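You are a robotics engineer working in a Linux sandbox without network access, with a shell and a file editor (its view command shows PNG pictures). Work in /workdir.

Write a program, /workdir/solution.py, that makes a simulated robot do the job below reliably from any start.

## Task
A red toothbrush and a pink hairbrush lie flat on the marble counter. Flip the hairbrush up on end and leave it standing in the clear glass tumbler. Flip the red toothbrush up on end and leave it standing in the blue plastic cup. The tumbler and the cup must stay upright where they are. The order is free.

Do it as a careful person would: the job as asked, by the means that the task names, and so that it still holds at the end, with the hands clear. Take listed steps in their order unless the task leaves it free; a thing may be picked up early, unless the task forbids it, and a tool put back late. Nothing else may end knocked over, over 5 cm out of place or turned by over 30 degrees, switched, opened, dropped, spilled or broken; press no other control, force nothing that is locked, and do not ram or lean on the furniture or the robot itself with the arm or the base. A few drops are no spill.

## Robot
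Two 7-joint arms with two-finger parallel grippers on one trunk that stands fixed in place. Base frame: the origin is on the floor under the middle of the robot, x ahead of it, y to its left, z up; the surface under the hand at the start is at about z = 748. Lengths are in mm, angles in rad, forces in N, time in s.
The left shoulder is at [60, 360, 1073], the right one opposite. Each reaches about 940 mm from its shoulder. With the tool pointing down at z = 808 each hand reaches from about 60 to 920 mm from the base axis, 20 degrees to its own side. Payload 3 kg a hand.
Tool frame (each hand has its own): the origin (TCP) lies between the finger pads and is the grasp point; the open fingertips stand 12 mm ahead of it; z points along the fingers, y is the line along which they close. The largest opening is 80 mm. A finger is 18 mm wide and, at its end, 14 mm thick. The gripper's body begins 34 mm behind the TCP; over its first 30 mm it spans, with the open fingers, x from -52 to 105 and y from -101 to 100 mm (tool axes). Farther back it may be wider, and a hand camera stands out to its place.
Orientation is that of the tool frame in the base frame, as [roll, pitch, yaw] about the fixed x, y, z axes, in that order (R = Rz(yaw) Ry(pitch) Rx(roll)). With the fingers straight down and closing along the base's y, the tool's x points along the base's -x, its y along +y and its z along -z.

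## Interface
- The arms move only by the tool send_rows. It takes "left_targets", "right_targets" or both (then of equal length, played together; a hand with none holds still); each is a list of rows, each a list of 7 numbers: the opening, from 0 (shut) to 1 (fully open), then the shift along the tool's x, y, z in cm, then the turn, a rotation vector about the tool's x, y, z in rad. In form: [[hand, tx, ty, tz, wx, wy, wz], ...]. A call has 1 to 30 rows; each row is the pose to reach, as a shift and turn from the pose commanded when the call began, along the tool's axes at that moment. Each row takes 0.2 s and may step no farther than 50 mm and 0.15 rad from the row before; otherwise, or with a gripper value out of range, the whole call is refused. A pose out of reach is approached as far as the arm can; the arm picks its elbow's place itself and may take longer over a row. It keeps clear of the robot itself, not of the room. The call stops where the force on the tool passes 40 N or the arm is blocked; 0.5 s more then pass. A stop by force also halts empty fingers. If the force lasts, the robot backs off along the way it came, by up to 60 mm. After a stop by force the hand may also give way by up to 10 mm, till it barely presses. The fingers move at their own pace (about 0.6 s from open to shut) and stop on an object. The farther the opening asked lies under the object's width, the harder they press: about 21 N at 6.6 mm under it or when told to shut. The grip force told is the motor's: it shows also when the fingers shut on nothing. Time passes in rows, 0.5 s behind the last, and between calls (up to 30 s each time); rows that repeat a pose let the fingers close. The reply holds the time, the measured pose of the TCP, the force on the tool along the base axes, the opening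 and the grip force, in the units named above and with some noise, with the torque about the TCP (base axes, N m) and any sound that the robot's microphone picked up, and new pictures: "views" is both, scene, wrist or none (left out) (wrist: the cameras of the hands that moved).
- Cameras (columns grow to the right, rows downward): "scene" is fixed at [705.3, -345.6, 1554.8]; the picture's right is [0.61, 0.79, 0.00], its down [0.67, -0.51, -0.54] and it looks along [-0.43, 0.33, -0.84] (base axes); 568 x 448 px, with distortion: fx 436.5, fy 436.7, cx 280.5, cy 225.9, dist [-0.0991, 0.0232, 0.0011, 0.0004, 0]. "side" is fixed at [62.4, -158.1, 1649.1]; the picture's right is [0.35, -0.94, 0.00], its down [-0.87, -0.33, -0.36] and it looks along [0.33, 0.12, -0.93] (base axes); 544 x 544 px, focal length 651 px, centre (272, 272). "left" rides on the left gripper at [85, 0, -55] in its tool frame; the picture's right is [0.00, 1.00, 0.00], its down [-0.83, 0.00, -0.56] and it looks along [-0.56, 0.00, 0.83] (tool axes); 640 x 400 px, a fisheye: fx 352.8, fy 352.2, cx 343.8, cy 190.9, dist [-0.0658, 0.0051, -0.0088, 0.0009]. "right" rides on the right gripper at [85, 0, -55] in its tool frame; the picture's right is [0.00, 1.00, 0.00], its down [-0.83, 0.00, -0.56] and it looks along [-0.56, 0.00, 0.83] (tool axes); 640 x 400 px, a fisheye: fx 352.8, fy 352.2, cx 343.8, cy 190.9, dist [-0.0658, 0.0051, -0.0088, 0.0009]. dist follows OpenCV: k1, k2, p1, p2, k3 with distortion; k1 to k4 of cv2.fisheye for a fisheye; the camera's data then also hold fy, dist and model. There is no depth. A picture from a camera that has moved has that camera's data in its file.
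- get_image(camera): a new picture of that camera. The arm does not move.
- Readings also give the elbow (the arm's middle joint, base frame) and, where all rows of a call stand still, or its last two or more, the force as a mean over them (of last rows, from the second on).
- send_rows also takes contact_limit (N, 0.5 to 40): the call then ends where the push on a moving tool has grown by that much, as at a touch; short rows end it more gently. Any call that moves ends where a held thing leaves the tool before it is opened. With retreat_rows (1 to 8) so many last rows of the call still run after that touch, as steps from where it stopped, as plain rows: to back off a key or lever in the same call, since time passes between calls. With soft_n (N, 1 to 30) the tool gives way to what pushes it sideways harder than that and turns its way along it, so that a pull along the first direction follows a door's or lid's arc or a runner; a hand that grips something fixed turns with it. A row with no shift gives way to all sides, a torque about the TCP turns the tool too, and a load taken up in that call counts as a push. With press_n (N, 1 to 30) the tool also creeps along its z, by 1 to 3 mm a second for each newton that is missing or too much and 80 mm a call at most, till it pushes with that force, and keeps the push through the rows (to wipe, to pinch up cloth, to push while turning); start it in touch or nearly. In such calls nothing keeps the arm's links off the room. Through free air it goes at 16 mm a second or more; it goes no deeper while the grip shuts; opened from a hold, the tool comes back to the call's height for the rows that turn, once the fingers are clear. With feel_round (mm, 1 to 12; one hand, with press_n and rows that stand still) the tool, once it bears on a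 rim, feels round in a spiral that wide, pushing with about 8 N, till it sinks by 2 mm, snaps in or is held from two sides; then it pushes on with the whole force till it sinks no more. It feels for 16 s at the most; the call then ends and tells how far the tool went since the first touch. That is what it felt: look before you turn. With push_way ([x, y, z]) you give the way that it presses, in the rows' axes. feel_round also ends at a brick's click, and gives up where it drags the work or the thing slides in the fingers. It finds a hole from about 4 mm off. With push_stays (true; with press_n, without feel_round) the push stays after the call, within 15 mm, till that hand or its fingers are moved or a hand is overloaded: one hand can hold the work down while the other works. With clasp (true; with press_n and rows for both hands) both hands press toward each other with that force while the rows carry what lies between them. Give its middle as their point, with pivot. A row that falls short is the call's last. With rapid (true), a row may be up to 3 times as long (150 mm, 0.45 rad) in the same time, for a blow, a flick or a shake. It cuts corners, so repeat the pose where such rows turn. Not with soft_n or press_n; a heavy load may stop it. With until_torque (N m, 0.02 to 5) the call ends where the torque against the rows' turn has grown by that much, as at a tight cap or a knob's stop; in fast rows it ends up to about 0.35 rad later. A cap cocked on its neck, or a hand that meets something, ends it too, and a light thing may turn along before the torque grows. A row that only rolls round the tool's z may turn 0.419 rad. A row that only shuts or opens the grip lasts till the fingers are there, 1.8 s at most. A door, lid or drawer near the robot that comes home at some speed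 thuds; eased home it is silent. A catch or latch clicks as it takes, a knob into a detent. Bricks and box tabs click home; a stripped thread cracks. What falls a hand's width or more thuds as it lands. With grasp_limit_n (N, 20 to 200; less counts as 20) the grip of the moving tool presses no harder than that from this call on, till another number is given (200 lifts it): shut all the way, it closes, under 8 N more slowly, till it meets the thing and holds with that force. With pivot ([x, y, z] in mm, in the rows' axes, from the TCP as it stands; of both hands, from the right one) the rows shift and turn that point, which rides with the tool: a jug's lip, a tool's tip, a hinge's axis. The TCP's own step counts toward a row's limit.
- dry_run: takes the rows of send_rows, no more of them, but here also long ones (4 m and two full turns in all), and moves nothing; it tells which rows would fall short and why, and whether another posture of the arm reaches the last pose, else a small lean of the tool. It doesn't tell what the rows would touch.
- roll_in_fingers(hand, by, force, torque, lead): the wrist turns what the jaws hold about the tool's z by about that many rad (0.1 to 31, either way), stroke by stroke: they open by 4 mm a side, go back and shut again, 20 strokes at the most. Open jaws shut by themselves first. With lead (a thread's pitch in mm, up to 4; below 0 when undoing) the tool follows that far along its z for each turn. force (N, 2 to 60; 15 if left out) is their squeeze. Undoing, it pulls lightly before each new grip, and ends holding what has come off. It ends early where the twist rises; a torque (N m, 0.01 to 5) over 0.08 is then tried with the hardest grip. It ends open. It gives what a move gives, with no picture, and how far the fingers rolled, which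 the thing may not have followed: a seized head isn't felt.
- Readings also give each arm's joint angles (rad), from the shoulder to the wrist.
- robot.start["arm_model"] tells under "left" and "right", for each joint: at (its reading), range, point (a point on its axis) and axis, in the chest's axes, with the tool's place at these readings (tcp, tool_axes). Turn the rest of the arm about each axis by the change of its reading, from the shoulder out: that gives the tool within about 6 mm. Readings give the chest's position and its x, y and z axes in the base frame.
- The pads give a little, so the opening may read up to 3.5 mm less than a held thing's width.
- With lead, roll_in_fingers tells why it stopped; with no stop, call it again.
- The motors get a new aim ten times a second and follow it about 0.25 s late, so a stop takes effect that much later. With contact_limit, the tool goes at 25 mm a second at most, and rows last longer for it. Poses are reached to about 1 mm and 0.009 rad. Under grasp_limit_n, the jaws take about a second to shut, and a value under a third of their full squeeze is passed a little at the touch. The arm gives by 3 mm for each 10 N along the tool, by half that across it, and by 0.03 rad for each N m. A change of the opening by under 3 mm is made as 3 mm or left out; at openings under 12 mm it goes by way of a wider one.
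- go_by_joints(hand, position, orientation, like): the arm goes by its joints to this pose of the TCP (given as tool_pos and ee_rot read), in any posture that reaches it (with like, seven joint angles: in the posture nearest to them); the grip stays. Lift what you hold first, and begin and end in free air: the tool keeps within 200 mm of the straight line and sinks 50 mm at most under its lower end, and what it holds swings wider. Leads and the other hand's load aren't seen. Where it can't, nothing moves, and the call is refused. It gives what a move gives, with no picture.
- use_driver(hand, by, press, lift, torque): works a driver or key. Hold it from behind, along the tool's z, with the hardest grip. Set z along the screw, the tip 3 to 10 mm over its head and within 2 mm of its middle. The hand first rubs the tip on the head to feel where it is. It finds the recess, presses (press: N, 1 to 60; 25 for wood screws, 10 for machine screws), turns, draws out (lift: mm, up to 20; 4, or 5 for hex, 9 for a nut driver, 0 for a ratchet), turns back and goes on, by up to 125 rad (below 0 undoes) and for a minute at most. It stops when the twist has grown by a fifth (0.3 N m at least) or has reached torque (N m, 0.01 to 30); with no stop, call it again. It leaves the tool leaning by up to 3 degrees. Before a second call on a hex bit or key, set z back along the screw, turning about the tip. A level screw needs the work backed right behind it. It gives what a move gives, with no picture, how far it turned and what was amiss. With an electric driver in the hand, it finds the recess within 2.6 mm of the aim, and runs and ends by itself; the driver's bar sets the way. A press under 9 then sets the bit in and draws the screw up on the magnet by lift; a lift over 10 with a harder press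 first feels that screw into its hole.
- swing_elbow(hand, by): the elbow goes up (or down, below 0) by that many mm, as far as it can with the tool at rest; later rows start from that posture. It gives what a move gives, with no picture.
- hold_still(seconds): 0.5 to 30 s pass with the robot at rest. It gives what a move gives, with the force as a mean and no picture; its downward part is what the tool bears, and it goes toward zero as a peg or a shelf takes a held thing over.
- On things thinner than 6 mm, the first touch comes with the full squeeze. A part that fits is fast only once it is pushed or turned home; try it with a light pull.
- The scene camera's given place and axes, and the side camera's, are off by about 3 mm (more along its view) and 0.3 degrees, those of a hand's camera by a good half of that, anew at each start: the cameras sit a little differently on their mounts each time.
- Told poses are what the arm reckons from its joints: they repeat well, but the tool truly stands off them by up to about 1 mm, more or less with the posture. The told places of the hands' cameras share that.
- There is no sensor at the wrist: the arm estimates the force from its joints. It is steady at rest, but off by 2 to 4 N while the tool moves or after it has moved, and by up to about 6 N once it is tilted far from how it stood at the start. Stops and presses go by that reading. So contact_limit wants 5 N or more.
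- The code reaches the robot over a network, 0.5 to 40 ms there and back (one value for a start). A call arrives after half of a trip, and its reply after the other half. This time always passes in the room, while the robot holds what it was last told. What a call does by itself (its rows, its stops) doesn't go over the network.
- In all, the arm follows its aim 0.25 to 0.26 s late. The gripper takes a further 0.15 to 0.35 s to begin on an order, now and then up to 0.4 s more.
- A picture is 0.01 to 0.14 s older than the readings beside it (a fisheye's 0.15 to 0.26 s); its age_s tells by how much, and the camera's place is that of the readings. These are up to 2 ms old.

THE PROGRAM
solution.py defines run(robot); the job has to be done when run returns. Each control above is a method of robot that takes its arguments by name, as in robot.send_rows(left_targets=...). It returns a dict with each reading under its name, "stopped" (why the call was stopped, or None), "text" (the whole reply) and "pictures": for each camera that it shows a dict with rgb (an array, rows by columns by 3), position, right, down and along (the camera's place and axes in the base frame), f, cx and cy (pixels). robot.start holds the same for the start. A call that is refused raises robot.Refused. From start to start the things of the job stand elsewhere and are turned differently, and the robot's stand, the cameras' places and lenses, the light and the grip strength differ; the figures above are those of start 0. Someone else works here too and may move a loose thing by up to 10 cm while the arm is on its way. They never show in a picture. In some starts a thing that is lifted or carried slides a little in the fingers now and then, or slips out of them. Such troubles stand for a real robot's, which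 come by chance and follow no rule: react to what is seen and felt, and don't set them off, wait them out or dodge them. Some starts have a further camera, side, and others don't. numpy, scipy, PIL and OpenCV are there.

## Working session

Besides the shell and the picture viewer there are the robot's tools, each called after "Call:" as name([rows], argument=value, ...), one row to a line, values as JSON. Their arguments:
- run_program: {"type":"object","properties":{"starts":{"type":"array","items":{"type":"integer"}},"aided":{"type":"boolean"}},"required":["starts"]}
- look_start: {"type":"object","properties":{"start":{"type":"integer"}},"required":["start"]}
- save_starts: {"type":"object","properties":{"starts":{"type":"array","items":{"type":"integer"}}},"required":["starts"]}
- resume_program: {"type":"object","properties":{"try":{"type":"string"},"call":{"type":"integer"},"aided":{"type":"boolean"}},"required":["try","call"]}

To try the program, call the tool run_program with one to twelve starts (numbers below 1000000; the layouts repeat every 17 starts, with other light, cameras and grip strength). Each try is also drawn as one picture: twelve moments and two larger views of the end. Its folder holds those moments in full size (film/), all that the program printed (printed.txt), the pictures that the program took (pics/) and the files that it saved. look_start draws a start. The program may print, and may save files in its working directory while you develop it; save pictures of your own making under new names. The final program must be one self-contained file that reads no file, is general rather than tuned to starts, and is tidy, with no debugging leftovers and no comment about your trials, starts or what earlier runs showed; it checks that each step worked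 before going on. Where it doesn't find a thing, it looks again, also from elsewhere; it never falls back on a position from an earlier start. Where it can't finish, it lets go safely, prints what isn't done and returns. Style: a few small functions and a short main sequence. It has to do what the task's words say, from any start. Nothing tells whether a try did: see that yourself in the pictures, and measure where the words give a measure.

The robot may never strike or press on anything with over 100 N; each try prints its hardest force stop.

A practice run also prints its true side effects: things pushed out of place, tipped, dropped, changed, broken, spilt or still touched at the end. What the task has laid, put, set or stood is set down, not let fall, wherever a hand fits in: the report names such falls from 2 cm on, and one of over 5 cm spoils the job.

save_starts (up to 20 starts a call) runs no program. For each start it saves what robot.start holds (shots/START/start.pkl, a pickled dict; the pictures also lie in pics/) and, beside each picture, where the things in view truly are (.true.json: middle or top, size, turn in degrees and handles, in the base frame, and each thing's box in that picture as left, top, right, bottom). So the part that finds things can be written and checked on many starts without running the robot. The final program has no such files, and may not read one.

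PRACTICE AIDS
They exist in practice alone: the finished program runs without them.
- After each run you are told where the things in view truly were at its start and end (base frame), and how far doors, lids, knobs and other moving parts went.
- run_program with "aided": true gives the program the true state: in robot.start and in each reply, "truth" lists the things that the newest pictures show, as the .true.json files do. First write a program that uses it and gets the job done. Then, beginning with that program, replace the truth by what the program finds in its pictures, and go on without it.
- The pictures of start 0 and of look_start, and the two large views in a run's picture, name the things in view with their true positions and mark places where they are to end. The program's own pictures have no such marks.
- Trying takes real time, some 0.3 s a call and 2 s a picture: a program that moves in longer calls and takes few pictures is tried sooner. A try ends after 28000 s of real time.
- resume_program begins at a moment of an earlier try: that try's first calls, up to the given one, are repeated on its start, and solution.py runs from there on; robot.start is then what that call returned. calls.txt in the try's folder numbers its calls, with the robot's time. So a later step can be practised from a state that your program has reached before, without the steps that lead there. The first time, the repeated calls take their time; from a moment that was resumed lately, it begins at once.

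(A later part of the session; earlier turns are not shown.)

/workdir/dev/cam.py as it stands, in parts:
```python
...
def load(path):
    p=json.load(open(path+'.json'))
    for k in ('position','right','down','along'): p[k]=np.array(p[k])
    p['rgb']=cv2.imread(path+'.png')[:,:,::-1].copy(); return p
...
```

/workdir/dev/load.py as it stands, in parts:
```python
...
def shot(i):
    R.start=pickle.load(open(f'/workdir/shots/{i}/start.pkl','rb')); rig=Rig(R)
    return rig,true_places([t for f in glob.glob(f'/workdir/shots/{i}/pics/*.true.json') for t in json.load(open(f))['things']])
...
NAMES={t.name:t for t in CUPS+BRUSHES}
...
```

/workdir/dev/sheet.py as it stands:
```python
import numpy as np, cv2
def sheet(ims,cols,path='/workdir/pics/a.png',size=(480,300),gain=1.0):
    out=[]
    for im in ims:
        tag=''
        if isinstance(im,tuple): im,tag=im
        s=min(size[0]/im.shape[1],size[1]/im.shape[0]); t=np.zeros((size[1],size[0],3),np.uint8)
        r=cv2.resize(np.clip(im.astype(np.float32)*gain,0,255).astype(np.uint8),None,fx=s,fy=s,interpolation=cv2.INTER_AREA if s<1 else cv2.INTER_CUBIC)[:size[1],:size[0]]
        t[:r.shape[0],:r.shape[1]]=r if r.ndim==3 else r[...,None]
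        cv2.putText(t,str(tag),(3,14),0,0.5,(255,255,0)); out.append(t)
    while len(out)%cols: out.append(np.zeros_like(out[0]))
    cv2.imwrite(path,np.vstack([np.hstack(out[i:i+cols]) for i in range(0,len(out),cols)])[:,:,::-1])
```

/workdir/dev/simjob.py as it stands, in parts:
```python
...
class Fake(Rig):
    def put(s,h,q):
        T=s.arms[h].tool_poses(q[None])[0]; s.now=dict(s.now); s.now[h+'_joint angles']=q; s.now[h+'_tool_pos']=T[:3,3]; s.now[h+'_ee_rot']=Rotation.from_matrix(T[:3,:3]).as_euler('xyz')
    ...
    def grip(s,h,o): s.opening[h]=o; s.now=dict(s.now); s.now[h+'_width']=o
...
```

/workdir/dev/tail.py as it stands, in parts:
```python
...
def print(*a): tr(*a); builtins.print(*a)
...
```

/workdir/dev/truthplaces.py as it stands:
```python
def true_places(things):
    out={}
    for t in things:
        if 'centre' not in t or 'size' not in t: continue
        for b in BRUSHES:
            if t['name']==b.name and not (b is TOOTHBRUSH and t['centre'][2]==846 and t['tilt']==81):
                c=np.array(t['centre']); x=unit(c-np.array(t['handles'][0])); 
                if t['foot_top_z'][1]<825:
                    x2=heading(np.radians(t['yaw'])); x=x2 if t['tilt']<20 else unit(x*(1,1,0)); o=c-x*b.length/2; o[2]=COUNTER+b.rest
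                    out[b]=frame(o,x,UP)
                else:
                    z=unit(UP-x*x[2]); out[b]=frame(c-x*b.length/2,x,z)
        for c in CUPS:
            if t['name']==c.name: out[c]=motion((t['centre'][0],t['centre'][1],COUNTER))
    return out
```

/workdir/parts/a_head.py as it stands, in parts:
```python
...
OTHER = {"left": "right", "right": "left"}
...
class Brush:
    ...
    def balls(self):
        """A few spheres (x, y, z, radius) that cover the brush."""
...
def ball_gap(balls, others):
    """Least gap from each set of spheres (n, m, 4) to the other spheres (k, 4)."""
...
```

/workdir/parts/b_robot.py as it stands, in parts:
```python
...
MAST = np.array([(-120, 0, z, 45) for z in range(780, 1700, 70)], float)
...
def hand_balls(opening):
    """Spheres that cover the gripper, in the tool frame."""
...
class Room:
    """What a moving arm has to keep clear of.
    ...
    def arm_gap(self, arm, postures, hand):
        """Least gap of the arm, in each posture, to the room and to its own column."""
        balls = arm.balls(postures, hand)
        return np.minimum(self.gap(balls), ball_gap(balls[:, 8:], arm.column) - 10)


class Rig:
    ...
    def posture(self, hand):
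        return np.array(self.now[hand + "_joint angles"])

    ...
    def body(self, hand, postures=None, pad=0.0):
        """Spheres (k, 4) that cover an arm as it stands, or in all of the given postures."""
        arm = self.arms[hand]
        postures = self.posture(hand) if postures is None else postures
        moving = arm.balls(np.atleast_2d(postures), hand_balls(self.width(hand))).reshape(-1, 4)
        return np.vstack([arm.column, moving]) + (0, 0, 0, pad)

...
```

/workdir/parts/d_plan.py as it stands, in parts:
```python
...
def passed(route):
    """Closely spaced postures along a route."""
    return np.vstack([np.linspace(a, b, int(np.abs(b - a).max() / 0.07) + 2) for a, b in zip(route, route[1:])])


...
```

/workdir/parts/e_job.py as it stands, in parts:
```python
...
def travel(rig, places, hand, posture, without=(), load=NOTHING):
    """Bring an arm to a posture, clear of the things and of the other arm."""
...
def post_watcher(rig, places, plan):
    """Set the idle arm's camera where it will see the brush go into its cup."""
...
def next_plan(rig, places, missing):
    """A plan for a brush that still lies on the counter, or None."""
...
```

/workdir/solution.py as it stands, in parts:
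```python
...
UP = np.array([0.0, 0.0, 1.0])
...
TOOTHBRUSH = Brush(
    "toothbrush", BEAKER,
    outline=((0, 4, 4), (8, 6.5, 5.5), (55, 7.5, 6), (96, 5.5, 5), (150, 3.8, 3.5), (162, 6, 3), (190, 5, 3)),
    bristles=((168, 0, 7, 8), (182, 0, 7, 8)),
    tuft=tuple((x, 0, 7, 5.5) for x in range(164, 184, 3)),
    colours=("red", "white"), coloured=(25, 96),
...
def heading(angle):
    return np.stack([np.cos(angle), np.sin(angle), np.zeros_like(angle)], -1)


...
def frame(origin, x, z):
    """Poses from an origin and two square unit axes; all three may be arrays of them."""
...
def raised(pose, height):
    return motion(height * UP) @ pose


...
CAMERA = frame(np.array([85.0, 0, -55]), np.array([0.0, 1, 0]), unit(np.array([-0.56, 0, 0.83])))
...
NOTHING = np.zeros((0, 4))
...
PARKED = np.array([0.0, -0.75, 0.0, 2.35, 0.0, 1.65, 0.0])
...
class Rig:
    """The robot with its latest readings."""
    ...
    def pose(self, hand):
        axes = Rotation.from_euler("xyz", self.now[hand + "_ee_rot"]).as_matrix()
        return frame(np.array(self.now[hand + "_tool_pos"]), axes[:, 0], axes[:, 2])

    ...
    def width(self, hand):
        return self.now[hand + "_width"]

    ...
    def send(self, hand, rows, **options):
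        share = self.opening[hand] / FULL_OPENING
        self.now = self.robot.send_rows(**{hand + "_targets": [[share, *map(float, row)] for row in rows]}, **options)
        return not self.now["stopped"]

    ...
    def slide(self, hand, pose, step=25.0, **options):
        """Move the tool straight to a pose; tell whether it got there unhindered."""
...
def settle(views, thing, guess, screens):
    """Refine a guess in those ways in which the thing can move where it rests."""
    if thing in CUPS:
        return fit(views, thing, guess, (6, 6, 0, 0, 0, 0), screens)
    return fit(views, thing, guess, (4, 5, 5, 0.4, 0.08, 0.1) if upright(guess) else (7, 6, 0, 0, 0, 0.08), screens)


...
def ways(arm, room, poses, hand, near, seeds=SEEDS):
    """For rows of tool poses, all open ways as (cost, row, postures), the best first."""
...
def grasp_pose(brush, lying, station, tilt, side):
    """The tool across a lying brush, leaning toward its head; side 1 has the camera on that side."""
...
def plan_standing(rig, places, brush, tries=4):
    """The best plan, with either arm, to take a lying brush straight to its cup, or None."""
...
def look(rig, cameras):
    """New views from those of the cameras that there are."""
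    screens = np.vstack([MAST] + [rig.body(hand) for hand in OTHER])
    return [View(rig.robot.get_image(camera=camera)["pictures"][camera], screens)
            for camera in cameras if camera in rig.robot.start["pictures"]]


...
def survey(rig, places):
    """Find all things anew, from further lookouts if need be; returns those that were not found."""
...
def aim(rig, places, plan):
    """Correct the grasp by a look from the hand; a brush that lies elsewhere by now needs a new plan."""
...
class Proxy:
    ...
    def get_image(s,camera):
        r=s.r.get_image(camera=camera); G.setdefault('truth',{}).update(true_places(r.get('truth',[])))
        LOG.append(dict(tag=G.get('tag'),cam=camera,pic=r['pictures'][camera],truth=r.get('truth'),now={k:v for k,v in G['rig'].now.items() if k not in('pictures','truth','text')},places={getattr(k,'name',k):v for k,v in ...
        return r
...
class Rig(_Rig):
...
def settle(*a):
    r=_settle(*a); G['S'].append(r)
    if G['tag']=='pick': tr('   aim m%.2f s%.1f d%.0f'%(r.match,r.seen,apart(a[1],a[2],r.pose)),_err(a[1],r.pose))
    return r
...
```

View /workdir/runs/014_start4/film.png

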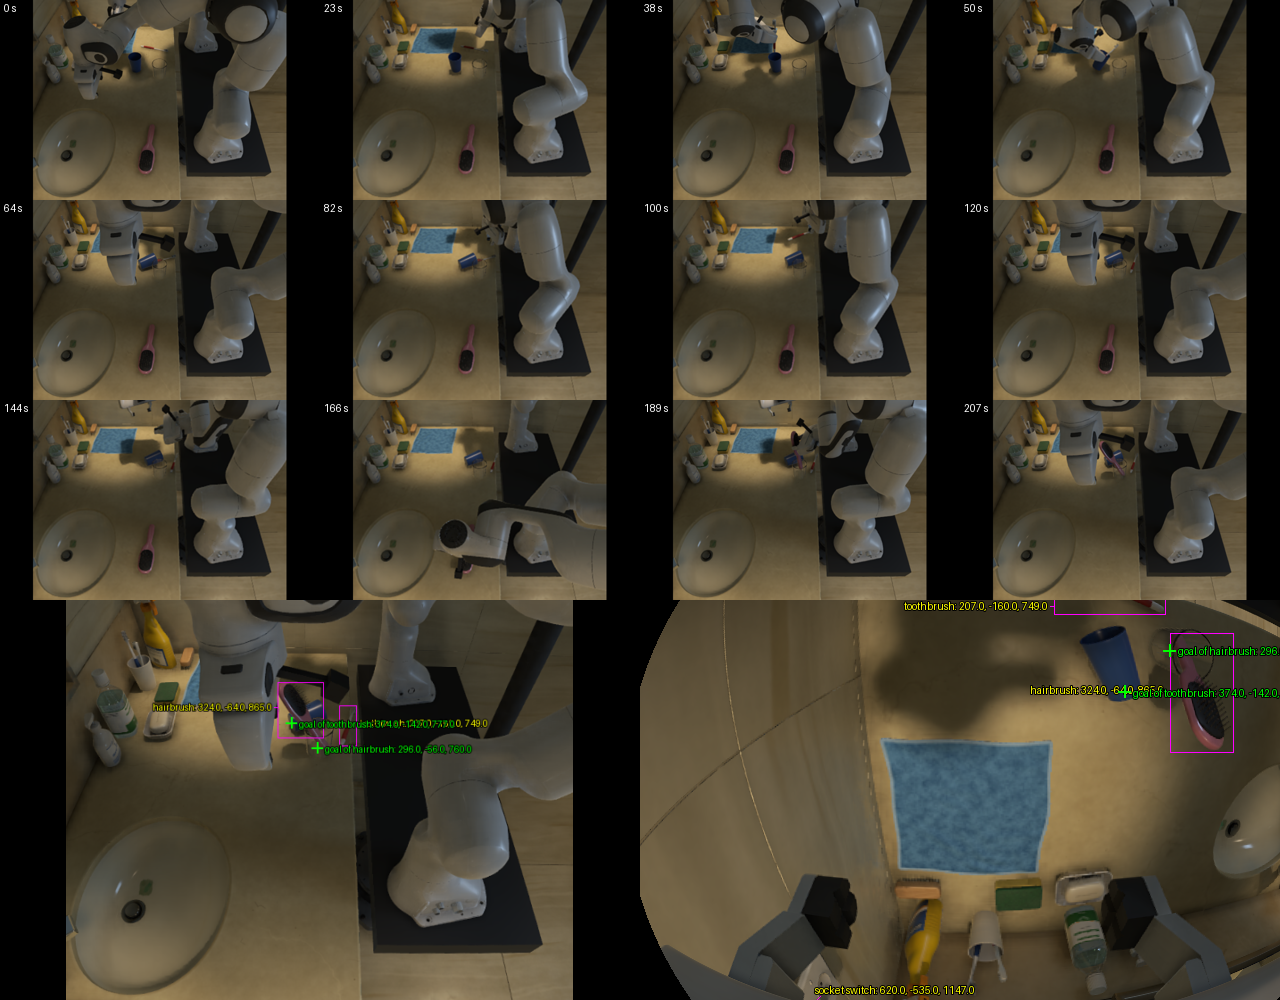

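```bash
cd /workdir && ls runs/014_start4 runs/014_start4/film; sed -n 20,48p runs/014_start4/calls.txt | cut -c1-260; export OMP_NUM_THREADS=1 OPENBLAS_NUM_THREADS=1; cat > dev/t.py <<'E'
exec(open('/workdir/dev/load.py').read())
L=pickle.load(open('runs/014_start4/log.pkl','rb'))
ims=[]
for i,e in enumerate(L[:18]):
    print(i,e['tag'],e['cam'],e['now']['clock'],e['now']['left_ft_force'],e['now']['left_width'],[(t['name'],t['centre'],t.get('tilt')) for t in e['truth'] if t['name'] in('toothbrush','plastic cup') and t['centre'][0]<600])
    if e['tag'] in('insert','let_go') and e['cam'] in OTHER: ims.append((e['pic']['rgb'],'%s %.0f'%(e['cam'],e['now']['clock'])))
sheet(ims[:6],2,size=(640,400),gain=1.6)
E
python dev/t.py
```

```text
runs/014_start4:
calls.txt
film
film.png
log.pkl
pics
printed.txt
solution.py
trace.txt

runs/014_start4/film:
00_0s.png
01_23s.png
02_38s.png
03_50s.png
04_64s.png
05_82s.png
06_100s.png
07_120s.png
08_144s.png
09_166s.png
10_189s.png
11_207s.png
20 36.6 s go_by_joints
21 37.6 s go_by_joints
22 37.6 s get_image
23 37.6 s get_image
24 37.7 s get_image
25 37.7 s get_image
26 39.6 s send_rows
27 43.6 s send_rows
28 43.6 s get_image
29 43.7 s get_image
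30 43.7 s get_image
31 43.7 s get_image
32 47.0 s send_rows
33 48.3 s send_rows
34 50.2 s send_rows
35 51.5 s send_rows
36 53.2 s send_rows
37 53.2 s get_image
38 53.3 s get_image
39 57.2 s go_by_joints
40 59.3 s go_by_joints
41 61.4 s go_by_joints
42 63.5 s send_rows
43 63.5 s get_image
44 63.5 s get_image
45 63.5 s get_image
46 63.6 s get_image
47 69.2 s go_by_joints
48 69.2 s get_image
0 survey left 3.7 [1.4, -1.8, 0.4] 79.9 [('toothbrush', [334.0, -291.0, 756.0], 0)]
1 survey right 3.7 [1.4, -1.8, 0.4] 79.9 [('toothbrush', [334.0, -291.0, 756.0], 0)]
2 survey scene 3.7 [1.4, -1.8, 0.4] 79.9 [('toothbrush', [334.0, -291.0, 756.0], 0)]
3 survey side 3.7 [1.4, -1.8, 0.4] 79.9 [('toothbrush', [334.0, -291.0, 756.0], 0)]
4 pick left 25.2 [1.2, -1.5, -1.5] 33.6 [('toothbrush', [334.0, -291.0, 756.0], 0), ('plastic cup', [434.0, -102.0, 798.0], 0)]
5 pick left 26.7 [3.3, -2.4, -0.5] 33.6 [('toothbrush', [334.0, -291.0, 756.0], 0), ('plastic cup', [434.0, -102.0, 798.0], 0)]
6 insert left 37.6 [3.0, -0.8, 0.1] 7.0 [('toothbrush', [427.0, -105.0, 976.0], 83), ('plastic cup', [434.0, -102.0, 798.0], 0)]
7 insert right 37.6 [3.0, -0.8, 0.1] 7.0 [('toothbrush', [427.0, -105.0, 975.0], 83), ('plastic cup', [434.0, -102.0, 798.0], 0)]
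8 insert scene 37.6 [3.0, -0.8, 0.1] 7.0 [('toothbrush', [427.0, -105.0, 975.0], 83), ('plastic cup', [434.0, -102.0, 798.0], 0)]
9 insert side 37.6 [3.0, -0.8, 0.1] 7.0 [('toothbrush', [427.0, -105.0, 975.0], 83), ('plastic cup', [434.0, -102.0, 798.0], 0)]
10 insert left 43.6 [4.3, -1.9, 1.8] 7.0 [('toothbrush', [426.0, -105.0, 892.0], 82), ('plastic cup', [434.0, -102.0, 798.0], 0)]
11 insert right 43.6 [4.3, -1.9, 1.8] 7.0 [('toothbrush', [426.0, -105.0, 892.0], 82), ('plastic cup', [434.0, -102.0, 798.0], 0)]
12 insert scene 43.6 [4.3, -1.9, 1.8] 7.0 [('toothbrush', [426.0, -105.0, 892.0], 82), ('plastic cup', [434.0, -102.0, 798.0], 0)]
13 insert side 43.6 [4.3, -1.9, 1.8] 7.0 [('toothbrush', [426.0, -105.0, 892.0], 82), ('plastic cup', [434.0, -102.0, 798.0], 0)]
14 let_go left 53.2 [0.1, -4.3, 0.2] 34.1 [('toothbrush', [280.0, -181.0, 758.0], 2), ('plastic cup', [368.0, -136.0, 780.0], 86)]
15 let_go right 53.2 [0.1, -4.3, 0.2] 34.1 [('toothbrush', [280.0, -181.0, 758.0], 2), ('plastic cup', [368.0, -136.0, 780.0], 86)]
16 survey left 63.5 [2.7, -1.5, 0.3] 79.9 [('toothbrush', [280.0, -181.0, 758.0], 2)]
17 survey right 63.5 [2.7, -1.5, 0.3] 79.9 [('toothbrush', [280.0, -181.0, 758.0], 2)]
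```

View /workdir/pics/a.png

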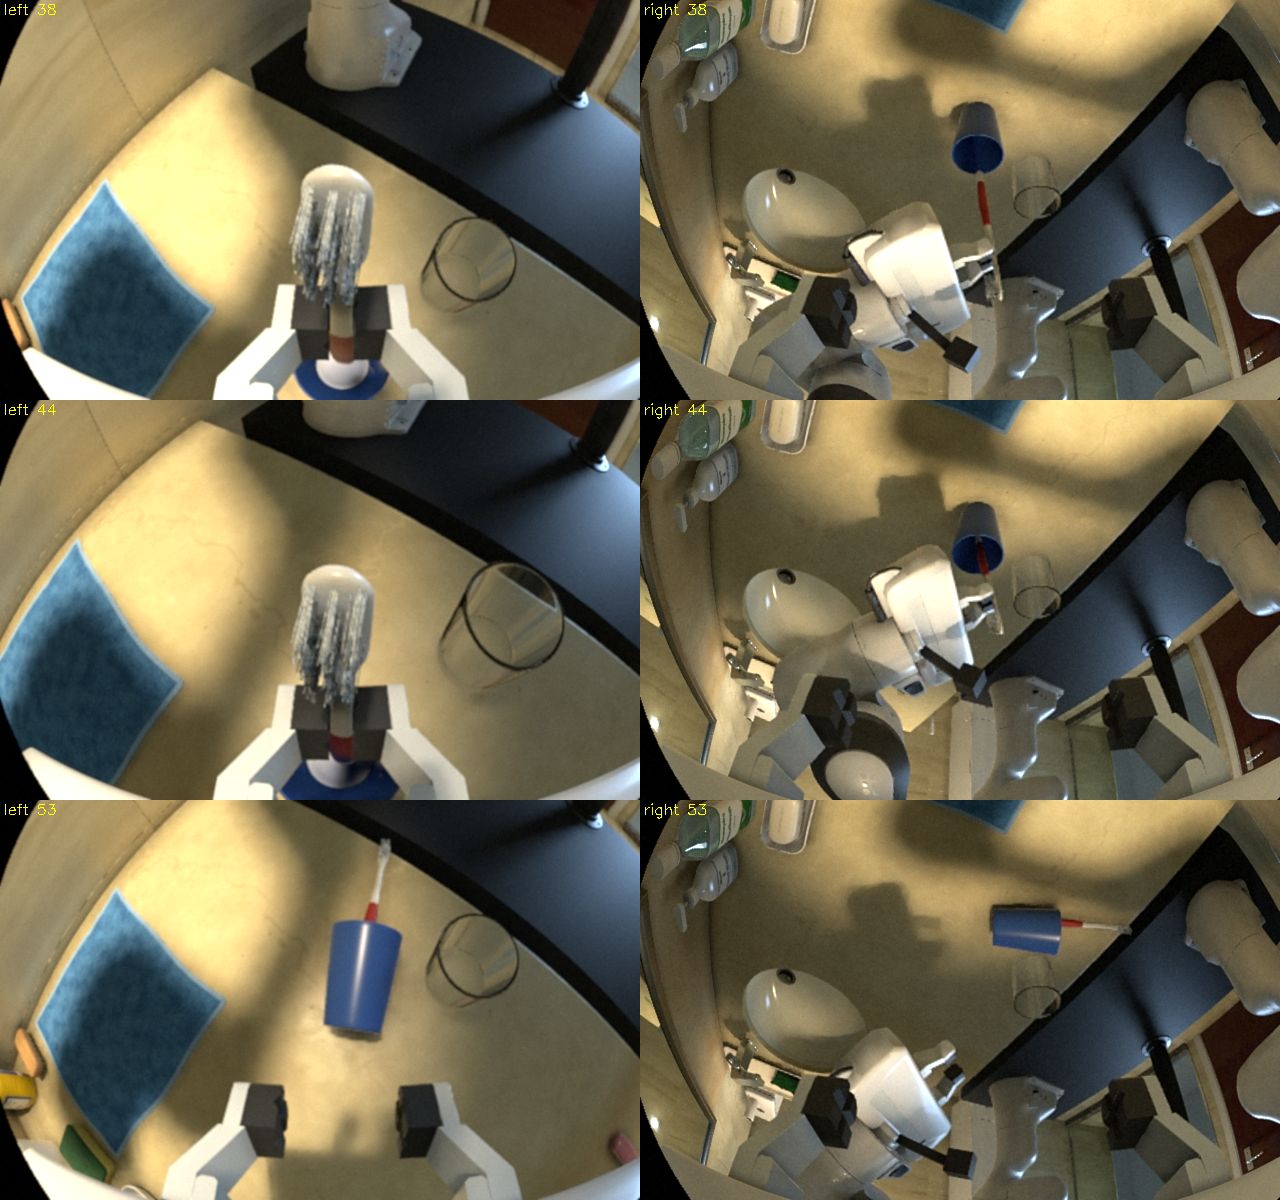

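```bash
cd /workdir && export OMP_NUM_THREADS=1 OPENBLAS_NUM_THREADS=1; cat dev/griptest.py; cat > dev/t.py <<'E'
exec(open('/workdir/dev/load.py').read())
for run in sorted(glob.glob('runs/01[34]_start*')):
    L=pickle.load(open(run+'/log.pkl','rb')); o=[]
    for i,e in enumerate(L):
        if 'hold' in e:
            h=min(OTHER,key=lambda h:e['now'][h+'_width']); n=e['now']
            o.append('w%.1f f%.0f'%(n[h+'_width'],n[h+'_grip_force']))
    print(run[5:],*o)
print([t for t in L[0]['truth']+L[1]['truth']+L[2]['truth'] if 'brush' in t['name']][:3])
E
python dev/t.py; for s in 12 9 14 11; do echo "== $s"; grep -E 'PLAN|pick|stopped|Setb|held|insert' runs/014_start$s/trace.txt | cut -c1-130; done
```

```text
def run(robot):
    rig=Rig(robot); places=true_places(robot.start['truth'])
    for k in OTHER: travel(rig,k,PARKED,places)
    for b,h,home,tests in ((TOOTHBRUSH,'right',frame(np.array([400,-200,753.]),heading(np.radians(-30.)),UP),[(60,0),(138,10)]*8),(HAIRBRUSH,'left',None,[(138,8),(168,0)]*3)):
        home=places[b] if home is None else home
        w=grasp_ways(rig.arms[h],Room(places,[b],rig.body(OTHER[h],pad=20)),b,places[b],(60,))
        side=np.sign(w[0][1][:3,0]@places[b][:3,0])
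        rig.grip(h,b.opening); travel(rig,h,w[0][2][0],places)
        for k,(d,tilt) in enumerate(tests):
            for rep in range(3):
                places.update(true_places(snap(rig,[h],'above'))); g=grasp_pose(b,places[b],d,tilt,side); old=places[b]
                rig.slide(h,raised(g,30)); places.update(true_places(snap(rig,[h],'low')))
                if np.abs(old-places[b]).max()<5: break
                print('moved'); rig.slide(h,raised(g,100))
            rig.slide(h,g,contact_limit=12); rig.grip(h,0); w0=rig.width(h)
            g=grasp_pose(b,home,d,tilt,side)
            rig.slide(h,raised(g,HOVER)); z=rig.pose(h)[2,3]
            inhand(rig,h,b,snap(rig,[h],'x'),'d%d tilt%d w0 %.1f z %.0f'%(d,tilt,w0,z))
            if rig.width(h)>3:
                rig.slide(h,raised(g,15))
                if rig.now['stopped']: print('   on the way down',rig.now['stopped'])
                rig.slide(h,g,contact_limit=8)
            rig.grip(h,b.opening); rig.slide(h,raised(g,100))
        travel(rig,h,PARKED,places)
013_start0 w67.5 f21 w67.5 f21 w67.5 f20 w7.7 f21 w7.7 f21
013_start16 w8.2 f27 w8.2 f27 w67.3 f27 w67.3 f27
013_start3 w6.8 f23 w6.8 f23 w67.3 f23 w67.3 f23
013_start8 w7.8 f33 w7.8 f33 w67.5 f33 w67.5 f33
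014_start1 w6.8 f27 w6.8 f28 w67.3 f28 w67.3 f28
014_start10 w8.0 f24 w7.8 f24 w7.8 f24 w7.8 f24 w67.0 f23 w67.0 f24
014_start11 w67.3 f24 w67.3 f24 w7.0 f24 w7.0 f24
014_start12 w7.2 f28 w7.2 f28 w67.1 f27 w67.1 f27
014_start14 w7.1 f39 w7.1 f39 w7.1 f39 w7.1 f39 w67.3 f39 w67.3 f39
014_start15 w7.4 f45 w7.4 f45 w67.1 f45 w67.1 f46
014_start2 w67.2 f26 w67.2 f26 w7.0 f27 w7.0 f27
014_start4 w7.0 f23 w7.0 f23 w67.2 f23 w67.2 f23
014_start5 w6.5 f34 w6.5 f33 w66.9 f32 w66.9 f32
014_start6 w7.0 f40 w7.0 f40 w67.2 f40 w67.2 f40 w67.2 f40 w67.2 f40
014_start7 w10.1 f36 w10.1 f36 w67.3 f36 w67.3 f36
014_start9 w7.5 f25 w7.5 f25 w67.3 f25 w67.3 f25
[{'name': 'hairbrush', 'centre': [336.0, 467.0, 768.0], 'size': [234.0, 68.0, 40.0], 'yaw': -53.0, 'tilt': 3, 'foot_top_z': [746.0, 790.0], 'handles': [[293.0, 523.0, 757.0]]}, {'name': 'toothbrush', 'centre': [294.0, -202.0, 756.0], 'size': [190.0, 15.0, 17.0], 'yaw': -11.0, 'tilt': 0, 'foot_top_z': [748.0, 765.0], 'handles': [[257.0, -195.0, 752.0]]}, {'name': 'hairbrush', 'centre': [336.0, 467.0, 768.0], 'size': [234.0, 68.0, 40.0], 'yaw': -53.0, 'tilt': 3, 'foot_top_z': [746.0, 790.0], 'handles': [[293.0, 523.0, 757.0]]}]
== 12
  14.0 PLAN toothbrush right stand cost 10.2 d 142 tilt 20 side 1 toward -72 cpu 3.2
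  29.9 Setback: the toothbrush no longer lies where it did.
  46.7 PLAN toothbrush left stand cost 12.2 d 128 tilt 0 side -1 toward -144 cpu 3.5
  70.2  pick None w 7.9
  70.2    stopped send_rows stopped in row 5 (left hand): the held thing left the tool; the commanded pose is now the measured one
  71.5 Setback: the toothbrush slipped out of the fingers.
  86.5 PLAN toothbrush left stand cost 10.6 d 130 tilt 10 side -1 toward -126 cpu 3.6
 111.7  pick None w 7.4
 111.7    stopped send_rows stopped in row 5 (left hand): the held thing left the tool; the commanded pose is now the measured one
 113.1 Setback: the toothbrush slipped out of the fingers.
 130.6 PLAN toothbrush left stand cost 11.5 d 140 tilt 10 side 1 toward 18 cpu 2.5
 155.4  pick None w 7.4
 161.9    insert plast OK n1 m0.84 s1.0 e0.35 [ 497. -185.  748.]  d5 err [3. 2.]
 161.9    held m0.65 s1.0 e0.90 butt [ 1.1  0.5 -9.8] deg [-0.  -4.1 -0.2] err [-3. -3.  1. 11.  3.  1.]
 167.2    insert plast OK n1 m0.79 s1.0 e0.29 [ 496. -185.  748.]  d6 err [2. 2.]
 167.2    held m0.65 s1.0 e0.81 butt [-0.3 -1.4 -1.4] deg [-2.2 -1.2  0.4] err [-1. -1.  0.  8.  2. -1.]
 171.5  insert True w 7.2
 187.7 PLAN hairbrush left stand cost 8.3 d 168 tilt -0 side 1 toward 18 cpu 1.3
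 205.7  pick None w 67.3
 210.8    insert tumbl OK n1 m0.44 s1.0 e0.10 [520. -13. 748.]  d4 err [ 5. -0.]
 210.8    held m0.64 s0.9 e0.64 butt [ -1.    0.8 -16. ] deg [ 1.  -4.9 -0.5] err [  2. -12.   0.  26.  13.   1.]
 217.5    insert tumbl OK n1 m0.49 s0.9 e0.11 [520. -13. 748.]  d4 err [5. 0.]
 217.5    held m0.63 s0.9 e0.64 butt [ 1.8  2.2 -0.7] deg [ 2.5 -0.1 -0.7] err [  2. -10.   2.  28.  12.  -1.]
 222.6  insert True w 67.1
== 9
   4.0 PLAN toothbrush left stand cost 9.6 d 140 tilt 10 side 1 toward 18 cpu 3.7
  30.2  pick None w 7.5
  36.0    insert plast OK n1 m0.76 s1.0 e0.23 [262. -97. 748.]  d6 err [2. 0.]
  36.0    held m0.77 s1.0 e0.96 butt [ -0.6   1.7 -13.2] deg [ 0.4 -5.9 -0.6] err [-3. -0. -2. 14.  5. -1.]
  41.5    insert plast OK n1 m0.72 s1.0 e0.20 [ 263. -100.  748.]  d9 err [ 3. -3.]
  41.5    held m0.64 s1.0 e0.63 butt [ 2.3  1.2 -9.7] deg [ 0.4 -3.4 -0.7] err [-2. -1.  1. 16.  6. -0.]
  45.8  insert True w 7.5
  60.0 PLAN hairbrush left stand cost 9.0 d 168 tilt -0 side 1 toward -108 cpu 1.7
  77.1  pick None w 67.3
  77.1    stopped send_rows stopped in row 3 (left hand): the held thing left the tool; the commanded pose is now the measured one
  78.7 Setback: the hairbrush slipped out of the fingers.
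  90.4 PLAN hairbrush left stand cost 9.1 d 170 tilt 8 side 1 toward -108 cpu 1.5
 107.5  pick None w 67.3
 112.8    insert tumbl OK n1 m0.48 s1.0 e0.13 [405. 117. 748.]  d2 err [-2. -1.]
 112.8    held m0.66 s1.0 e0.75 butt [-3.6 -6.4 -7.1] deg [-3.4 -1.6  1.9] err [  1.   3.   3. -12. -29.   2.]
 117.8    insert tumbl OK n1 m0.50 s0.9 e0.11 [404. 117. 748.]  d2 err [-3. -1.]
 117.8    held m0.70 s1.0 e0.81 butt [-2.1 -0.5  0.5] deg [-2.   0.6  0.3] err [  1.   4.   0. -10. -30.  -3.]
 122.0  insert True w 67.3
== 14
  29.9 PLAN toothbrush left stand cost 10.9 d 130 tilt 10 side 1 toward 18 cpu 2.6
  50.4  pick None w 7.1
  55.8    insert plast OK n1 m0.80 s1.0 e0.35 [ 649. -254.  748.]  d6 err [ 1. -4.]
  55.8    held m0.66 s1.0 e0.97 butt [-1.5 -1.8  0.2] deg [-1.2 -0.1  0.7] err [-5. -3.  5. 15.  6.  4.]
  61.1    insert plast OK n1 m0.79 s0.9 e0.30 [ 649. -254.  748.]  d5 err [ 1. -4.]
  61.1    held m0.60 s1.0 e0.75 butt [ 4.4 -1.1 -6.9] deg [-1.  -4.2  0.3] err [ 4. -2.  9.  8.  4.  9.]
  61.1  insert False w 7.1
  65.0    insert plast OK n1 m0.78 s1.0 e0.34 [ 649. -253.  748.]  d5 err [ 1. -3.]
  65.0    held m0.66 s1.0 e0.99 butt [-1.2 -0.6  5.2] deg [-0.8  3.5  0.3] err [-2. -2.  8. 15. -1.  6.]
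  70.3    insert plast OK n1 m0.80 s0.9 e0.31 [ 649. -254.  748.]  d5 err [ 1. -4.]
  70.3    held m0.58 s1.0 e0.71 butt [ 1.5  0.6 -8.7] deg [-0.1 -5.4 -0.4] err [ 6. -3.  8.  7.  0.  8.]
  75.2  insert True w 7.1
  92.7 PLAN hairbrush left stand cost 7.4 d 168 tilt -0 side 1 toward 36 cpu 1.3
 112.4  pick None w 67.3
 117.6    insert tumbl OK n1 m0.31 s1.0 e0.02 [721.  -8. 748.]  d6 err [-0. -4.]
 117.6    held m0.69 s1.0 e0.67 butt [-0.6  1.2 -1.4] deg [-2.8 -0.8 -0.3] err [-5. -1.  5. 24. 14.  4.]
 122.6    insert tumbl OK n1 m0.32 s0.9 e0.03 [721.  -9. 748.]  d6 err [-0. -5.]
 122.6    held m0.70 s1.0 e0.64 butt [0.4 0.4 0.2] deg [ 0.2 -0.1 -0.1] err [-6. -2.  6. 25. 18.  3.]
 126.8  insert True w 67.3
== 11
   4.2 PLAN hairbrush left stand cost 8.3 d 168 tilt -0 side 1 toward 72 cpu 4.3
  33.9  pick None w 67.3
  41.6    insert tumbl NO n5 m0.12 s1.0 e-0.01 [ 795. -423.  748.]  d760 err [ 538. -536.]
  41.6 Setback: the tumbler could not be made out.
  71.2 PLAN hairbrush right stand cost 8.3 d 168 tilt -0 side 1 toward 0 cpu 4.1
  91.3  pick None w 67.3
 102.4    insert tumbl OK n1 m0.35 s1.0 e0.04 [255. 111. 748.]  d6 err [-2. -2.]
 102.4    held m0.68 s1.0 e0.69 butt [-0.2  1.2  3.4] deg [-1.1  0.1 -0.5] err [-10.  -0.   1.  28.  -2.  -1.]
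 107.4    insert tumbl OK n1 m0.33 s0.9 e0.03 [254. 110. 748.]  d6 err [-3. -3.]
 107.4    held m0.67 s1.0 e0.65 butt [ 1.1  0.5 -1.2] deg [-0.6 -0.8  0. ] err [-8. -0.  2. 25. -1. -1.]
 111.7  insert True w 67.3
 121.2 PLAN toothbrush left shift cost 6.0 d 27 tilt 10 side 1 toward -27 cpu 2.0
 138.7  pick None w 13.8
 155.0 PLAN toothbrush right stand cost 8.5 d 142 tilt 20 side 1 toward -90 cpu 2.7
 174.4  pick None w 7.0
 179.2    insert plast OK n1 m0.75 s1.0 e0.28 [ 355. -180.  748.]  d8 err [-2.  9.]
 179.2    held m0.67 s0.9 e0.65 butt [ 3.5 -0.1  2.4] deg [-0.   0.5 -0. ] err [  1.  10.   3.   0. -13.   1.]
 184.8    insert plast OK n1 m0.82 s1.0 e0.27 [ 355. -180.  748.]  d0 err [-2.  9.]
 184.8    held m0.70 s0.9 e0.66 butt [-0.1  1.7 -2. ] deg [ 1.3 -1.  -0.3] err [  1.   8.   2.   4. -13.   1.]
 187.5    stopped send_rows stopped in row 3 (right hand): the force on the tool changed by as much as was asked; the commanded po
 189.1  insert True w 6.9
```

```bash
cd /workdir && for r in 007_start13 008_start13 009_start16; do echo == $r; cut -c1-200 runs/$r/printed.txt | head -50; done
```

```text
== 007_start13
== 008_start13
stopped in row 2 (right hand): the arm was blocked (forearm on something outside); the commanded pose is now the measured one [520.2, -269.6, 783.6] [3.14, 0.169, -0.532] [-1.0, -0.8, -0.2] 33.9 0.0
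[{'name': 'toothbrush', 'centre': [482.0, -248.0, 756.0], 'size': [190.0, 15.0, 17.0], 'yaw': -30.0, 'tilt': 0, 'foot_top_z': [748.0, 765.0], 'handles': [[449.0, -229.0, 752.0]]}]
None [520.1, -269.4, 783.9] [3.14, 0.169, -0.532] [-0.8, -0.4, -0.6] 0.0 33.6
None [520.1, -269.4, 783.9] [3.141, 0.169, -0.532] [-0.6, -0.4, -0.7] 0.0 34.0
[{'name': 'toothbrush', 'centre': [482.0, -248.0, 756.0], 'size': [190.0, 15.0, 17.0], 'yaw': -30.0, 'tilt': 0, 'foot_top_z': [748.0, 765.0], 'handles': [[449.0, -229.0, 752.0]]}]
== 009_start16
[-0.1   0.09 -0.1   2.49  0.21  0.69  0.62]
[[ 498. -435.  882.]
 [ 526. -391.  886.]
 [ 550. -341.  892.]
 [ 571. -286.  901.]
 [ 589. -227.  914.]
 [ 603. -167.  931.]
 [ 613. -106.  954.]
 [ 620.  -47.  982.]
 [ 624.    9. 1016.]]
8 the right arm was refused its way: it found no way there; nothing moved
4 ok 40.3 7.9 [-0.    0.    0.01  0.   -0.   -0.   -0.  ]
6 ok 42.0 7.9 [ 0.  0. -0. -0.  0. -0.  0.]
8 ok 43.7 7.9 [-0.02  0.01  0.03 -0.   -0.01 -0.01  0.  ]
```

```bash
cd /workdir && grep -n -B3 -A3 ' 50.2 s' runs/014_start6/calls.txt; cat parts/*.py > solution.py; cat >> solution.py <<'E'


def run(robot):
    import pickle
    print(robot.start['text'][:300])
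    out=dict(now={k:v for k,v in robot.start.items()})
    out['pics']={c:robot.get_image(camera=c)['pictures'][c] for c in ('left','right','scene')}
    print(robot.start['right_joint angles'],robot.start['right_tool_pos'],robot.start['right_elbow'],robot.start['left_joint angles'],robot.start['left_tool_pos'])
    pickle.dump(out,open('o.pkl','wb'))
E
```

```text
27-27 43.4 s go_by_joints
28-28 45.5 s go_by_joints
29-29 47.4 s go_by_joints
30:30 50.2 s go_by_joints
31-31 53.0 s go_by_joints
32-32 55.0 s go_by_joints
33-33 56.9 s go_by_joints
```

Call:
resume_program(try="014_start6", call=30)

```text
start 6: the program ran to its end; ended at 50 s after 3 calls; force stops 0; side effects: none; picture: runs/015_start6/film.png
truly, at the start (base frame, mm): hairbrush middle [358.0, 277.0, 768.0], turned -52.0 degrees; tumbler top [287.0, -151.0, 760.0], turned -150.0 degrees; toothbrush middle [396.0, -167.0, 756.0], turned -100.0 degrees; beaker top [404.0, -393.0, 752.0], turned -177.0 degrees; socket switch middle [620.0, -535.0, 1147.0], turned to -7.0 degrees (shut -7.0, open 7.0); plastic cup middle [404.0, -393.0, 798.0], turned -177.0 degrees; blue cloth middle [609.0, -384.0, 749.0], its own corners [[462.0, -529.0, 749.0], [743.0, -531.0, 749.0], [751.0, -248.0, 749.0], [470.0, -245.0, 749.0]], 100% lying open; spray bottle trigger middle [833.0, -467.0, 973.0], turned to -0.0 degrees (shut 0.0, open 20.0); tumbler middle [287.0, -151.0, 794.0], turned -150.0 degrees; soap pump bottle pump middle [897.0, -10.0, 906.0], slid to -0.0 (shut 0.0, open 13.0); bar of soap middle [785.0, -150.0, 772.0], turned -81.0 degrees; soap dish middle [785.0, -150.0, 760.0], turned -85.0 degrees; lid middle [895.0, -135.0, 949.0], turned -80.0 degrees; nail brush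 middle [778.0, -492.0, 765.0], turned -88.0 degrees
truly, at the end (base frame, mm): hairbrush middle [358.0, 277.0, 768.0], turned -52.0 degrees; tumbler top [287.0, -151.0, 760.0], turned -150.0 degrees; toothbrush middle [362.0, -224.0, 756.0], turned -99.0 degrees; beaker top [404.0, -393.0, 752.0], turned -177.0 degrees; plastic cup middle [404.0, -393.0, 798.0], turned -177.0 degrees; tumbler middle [287.0, -151.0, 794.0], turned -150.0 degrees; top vanity drawer middle [498.0, -233.0, 653.0], slid to 0.0 (shut 0.0, open 575.0); blue cloth middle [609.0, -384.0, 749.0], its own corners [[462.0, -529.0, 749.0], [743.0, -531.0, 749.0], [751.0, -248.0, 749.0], [470.0, -245.0, 749.0]], 100% lying open; second vanity drawer middle [498.0, -233.0, 538.0], slid to 0.0 (shut 0.0, open 575.0); socket switch middle [620.0, -535.0, 1147.0], turned to -7.0 degrees (shut -7.0, open 7.0)
truly, parts that move: socket switch turns from -7 (shut) to 7 (open) degrees: -7 at the start, -7 to -7 on the way, -7 at the end; spray bottle trigger turns from 0 (shut) to 20 (open) degrees: -0 at the start, -0 to -0 on the way, -0 at the end; soap pump bottle pump slides from 0 (shut) to 13 (open) mm: -0 at the start, -0 to -0 on the way, -0 at the end; top vanity drawer slides from 0 (shut) to 575 (open) mm: 0 at the start, 0 to 0 on the way, 0 at the end; second vanity drawer slides from 0 (shut) to 575 (open) mm: 0 at the start, 0 to 0 on the way, 0 at the end; third vanity drawer slides from 0 (shut) to 575 (open) mm: 0 at the start, 0 to 0 on the way, 0 at the end; pop-up drain stopper slides from 0 (shut) to 10 (open) mm: -0 at the start, -0 to -0 on the way, -0 at the end
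clock: 50.2
left_tool_pos: [352.2, -270.2, 882.5]
left_ee_rot: [-3.138, -0.173, 1.389]
left_ft_force: [1.2, 0.6, -1.1]
left_moment: [-0.09, 0.26, 0.04]
left_width: 33.8
left_grip_force: 0.1
left_joint angles: [0.909, 0.775, 0.332, 1.422, -0.354, 1.148, -0.41]
left_elbow: [209.1, 125.1, 1243.9]
right
[0.356, -0.873, 0.051, 2.342, -0.035, 1.768, 0.524] [294.1, -265.2, 1246.0] [-119.0, -422.2, 1339.0] [0.909, 0.775, 0.332, 1.422, -0.354, 1.148, -0.41] [352.2, -270.2, 882.5]
```

```bash
cd /workdir && export OMP_NUM_THREADS=1 OPENBLAS_NUM_THREADS=1; cat > dev/t.py <<'E'
exec(open('/workdir/dev/load.py').read())
o=pickle.load(open('runs/015_start6/o.pkl','rb')); rig,pl=shot(6); rig.now=o['now']
print(rig.body('right').round()[:18])
print(ball_gap(rig.body('right')[4:18][:,None],rig.body('left')).round())
print(ball_gap(rig.body('right')[4:18][:,None],MAST).round())
ims=[(p['rgb'],k) for k,p in o['pics'].items()]
f=sorted(glob.glob('runs/015_start6/film/*'))[-1]; ims.append(cv2.imread(f)[...,::-1])
sheet(ims,2,size=(640,450),gain=1.5)
E
python dev/t.py
```

```text
[[  60. -360.  790.  105.]
 [  60. -360.  880.   75.]
 [  60. -360.  970.   75.]
 [  60. -360. 1073.  100.]
 [ -20. -390. 1144.   75.]
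 [ -88. -415. 1205.   75.]
 [-167. -444. 1276.   70.]
 [-138. -376. 1337.   68.]
 [-100. -468. 1341.   68.]
 [-128. -422. 1421.   70.]
 [ -51. -390. 1430.   70.]
 [  23. -360. 1438.   70.]
 [  65. -278. 1440.   52.]
 [ 122. -232. 1446.   50.]
 [ 197. -207. 1454.   66.]
 [ 225. -276. 1460.   66.]
 [ 306. -244. 1451.   62.]
 [ 309. -240. 1486.   56.]]
[175. 259. 366. 346. 355. 399. 339. 289. 249. 212. 160. 202. 175. 206.]
[283. 296. 332. 263. 356. 307. 282. 273. 238. 242. 268. 331. 385. 390.]
```

View /workdir/pics/a.png

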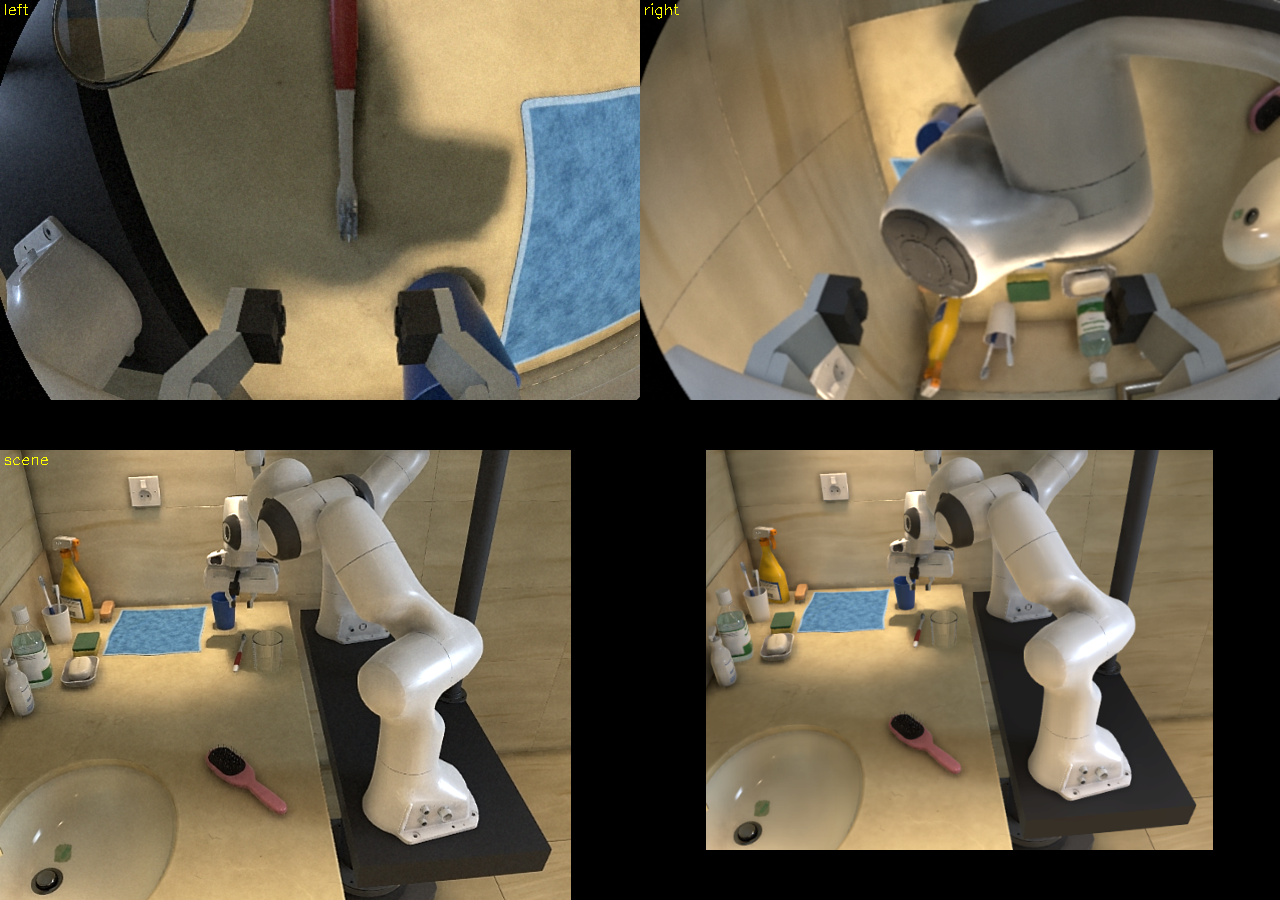

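```bash
cd /workdir && export OMP_NUM_THREADS=1 OPENBLAS_NUM_THREADS=1; sed -n 22,31p runs/014_start6/calls.txt; cat > dev/t.py <<'E'
__name__='x'
exec(open('/workdir/dev/simjob.py').read())
L=pickle.load(open('runs/014_start6/log.pkl','rb'))
e=[e for e in L if e['tag']=='survey' and e['now']['clock']>50][0]
pl={NAMES.get(k,k):v for k,v in e['places'].items()}
shot(6); rig=Fake(R); rig.now=e['now']
def sw(h,route):
    print(h,np.array(route)); P=passed([rig.posture(h),*route]); a=rig.arms[h]; hb=hand_balls(80)
    print(' room',Room(pl).arm_gap(a,P,hb).round()); print(' other',ball_gap(a.balls(P,hb),rig.body(OTHER[h])).round()); rig.put(h,route[-1])
rig.swing=sw
p=next_plan(rig,pl,[]); print(p.cost,np.degrees(p.toward))
rig.grip(p.hand,p.brush.opening); travel(rig,pl,p.hand,p.above); post_watcher(rig,pl,p)
E
python dev/t.py
```

```text
22 34.9 s get_image
23 34.9 s get_image
24 35.0 s get_image
25 35.0 s get_image
26 41.5 s send_rows
27 43.4 s go_by_joints
28 45.5 s go_by_joints
29 47.4 s go_by_joints
30 50.2 s go_by_joints
31 53.0 s go_by_joints
10.494700383179051 -126.0
left [[-0.66 -0.05  0.18  2.33  0.07  1.69  0.04]
 [ 0.92  0.77  0.32  1.42 -0.35  1.15 -0.41]]
 room [174. 174. 174. 174. 175. 175. 175. 175. 175. 175. 176. 176. 176. 159. 133. 109.  87.  69.  53.  41.  32.  27.  26.  28.  35.  45.  59.  77.  91. 107. 127. 115.  89.  71.  65.  73.]
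 other [438. 447. 461. 467. 468. 473. 480. 479. 482. 489. 499. 512. 512. 511. 510. 506. 501. 495. 487. 479. 464. 433. 398. 364. 328. 292. 257. 222. 188. 157. 129. 108.  96.  58.  32.  28.]
right [[-0.07 -1.47  0.31  2.3   0.25  2.11  0.66]]
 room [47. 51. 54. 58. 62. 67. 71. 76. 81. 86. 91. 71.]
 other [ 28.  45.  64.  84. 104. 108. 107. 105. 103. 103. 105. 108.]
```

```bash
cd /workdir && cat > dev/depthtest.py <<'E'
def run(robot):
    import pickle
    rig=Rig(robot); places={}; survey(rig,places); b=TOOTHBRUSH; pics=[]
    plan=plan_standing(rig,places,b); h=plan.hand; o=OTHER[h]
    rig.grip(h,b.opening); travel(rig,places,h,plan.above)
    aim(rig,places,plan)
    for st,tilt,gap in ((138,0,1.0),(138,0,-1.0),(138,10,-1.0),(138,20,-1.0)):
        side=np.sign(plan.grasp[:3,0]@places[b][:3,0])
        places[b]=settle(look(rig,(h,)),b,places[b],NOTHING).pose
        g=grasp_pose(b,places[b],st,tilt,side)
        rig.slide(h,raised(g,10))
        for d in (2,1,0,-1,-2) if gap<0 else (2,0):
            rig.slide(h,raised(g,d),contact_limit=15); rig.send(h,np.zeros((3,6)))
            print(tilt,'gap',d+1,'dz %.1f'%(rig.pose(h)[2,3]-g[2,3]+1),rig.now[h+'_ft_force'],rig.now['stopped'])
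        rig.grip(h,0); print('w',rig.width(h),rig.now[h+'_ft_force'])
        rig.slide(h,raised(g,120)); print('w',rig.width(h),rig.now['stopped'])
        if not pics:
            room=Room(places,[b],rig.body(h,pad=10)); T=rig.pose(h); out=[]
            turn,rise,roll=np.transpose(list(product(np.arange(0,6.28,0.26),np.radians((0,10,20,30)),(1,-1))))
            d=np.cos(rise)[:,None]*heading(turn)+np.outer(np.sin(rise),UP)
            cams=frame(T[:3,3]+200*d,roll[:,None]*heading(turn+np.pi/2),-d); tools=cams@np.linalg.inv(CAMERA)
            W=sorted(ways(rig.arms[o],room,tools[:,None],hand_balls(80),PARKED),key=lambda w:w[0]+8*abs(d[w[1]]@T[:3,1])*0+8*abs(abs(d[w[1]]@T[:3,1])-0.5)+5*rise[w[1]])
            travel(rig,places,o,W[0][2][0])
        r=robot.get_image(camera=o); q=robot.get_image(camera=h)
        pics.append((r['pictures'][o],q['pictures'][h],rig.pose(h),[t for t in q['truth'] if t['name']=='toothbrush']))
        print(pics[-1][2][:3].round(2),pics[-1][3][:1])
        rig.slide(h,raised(g,2)); rig.grip(h,b.opening); rig.slide(h,raised(g,60))
    pickle.dump(pics,open('o.pkl','wb'))
E
cat parts/*.py dev/depthtest.py > solution.py
```

```text
(no output)
```

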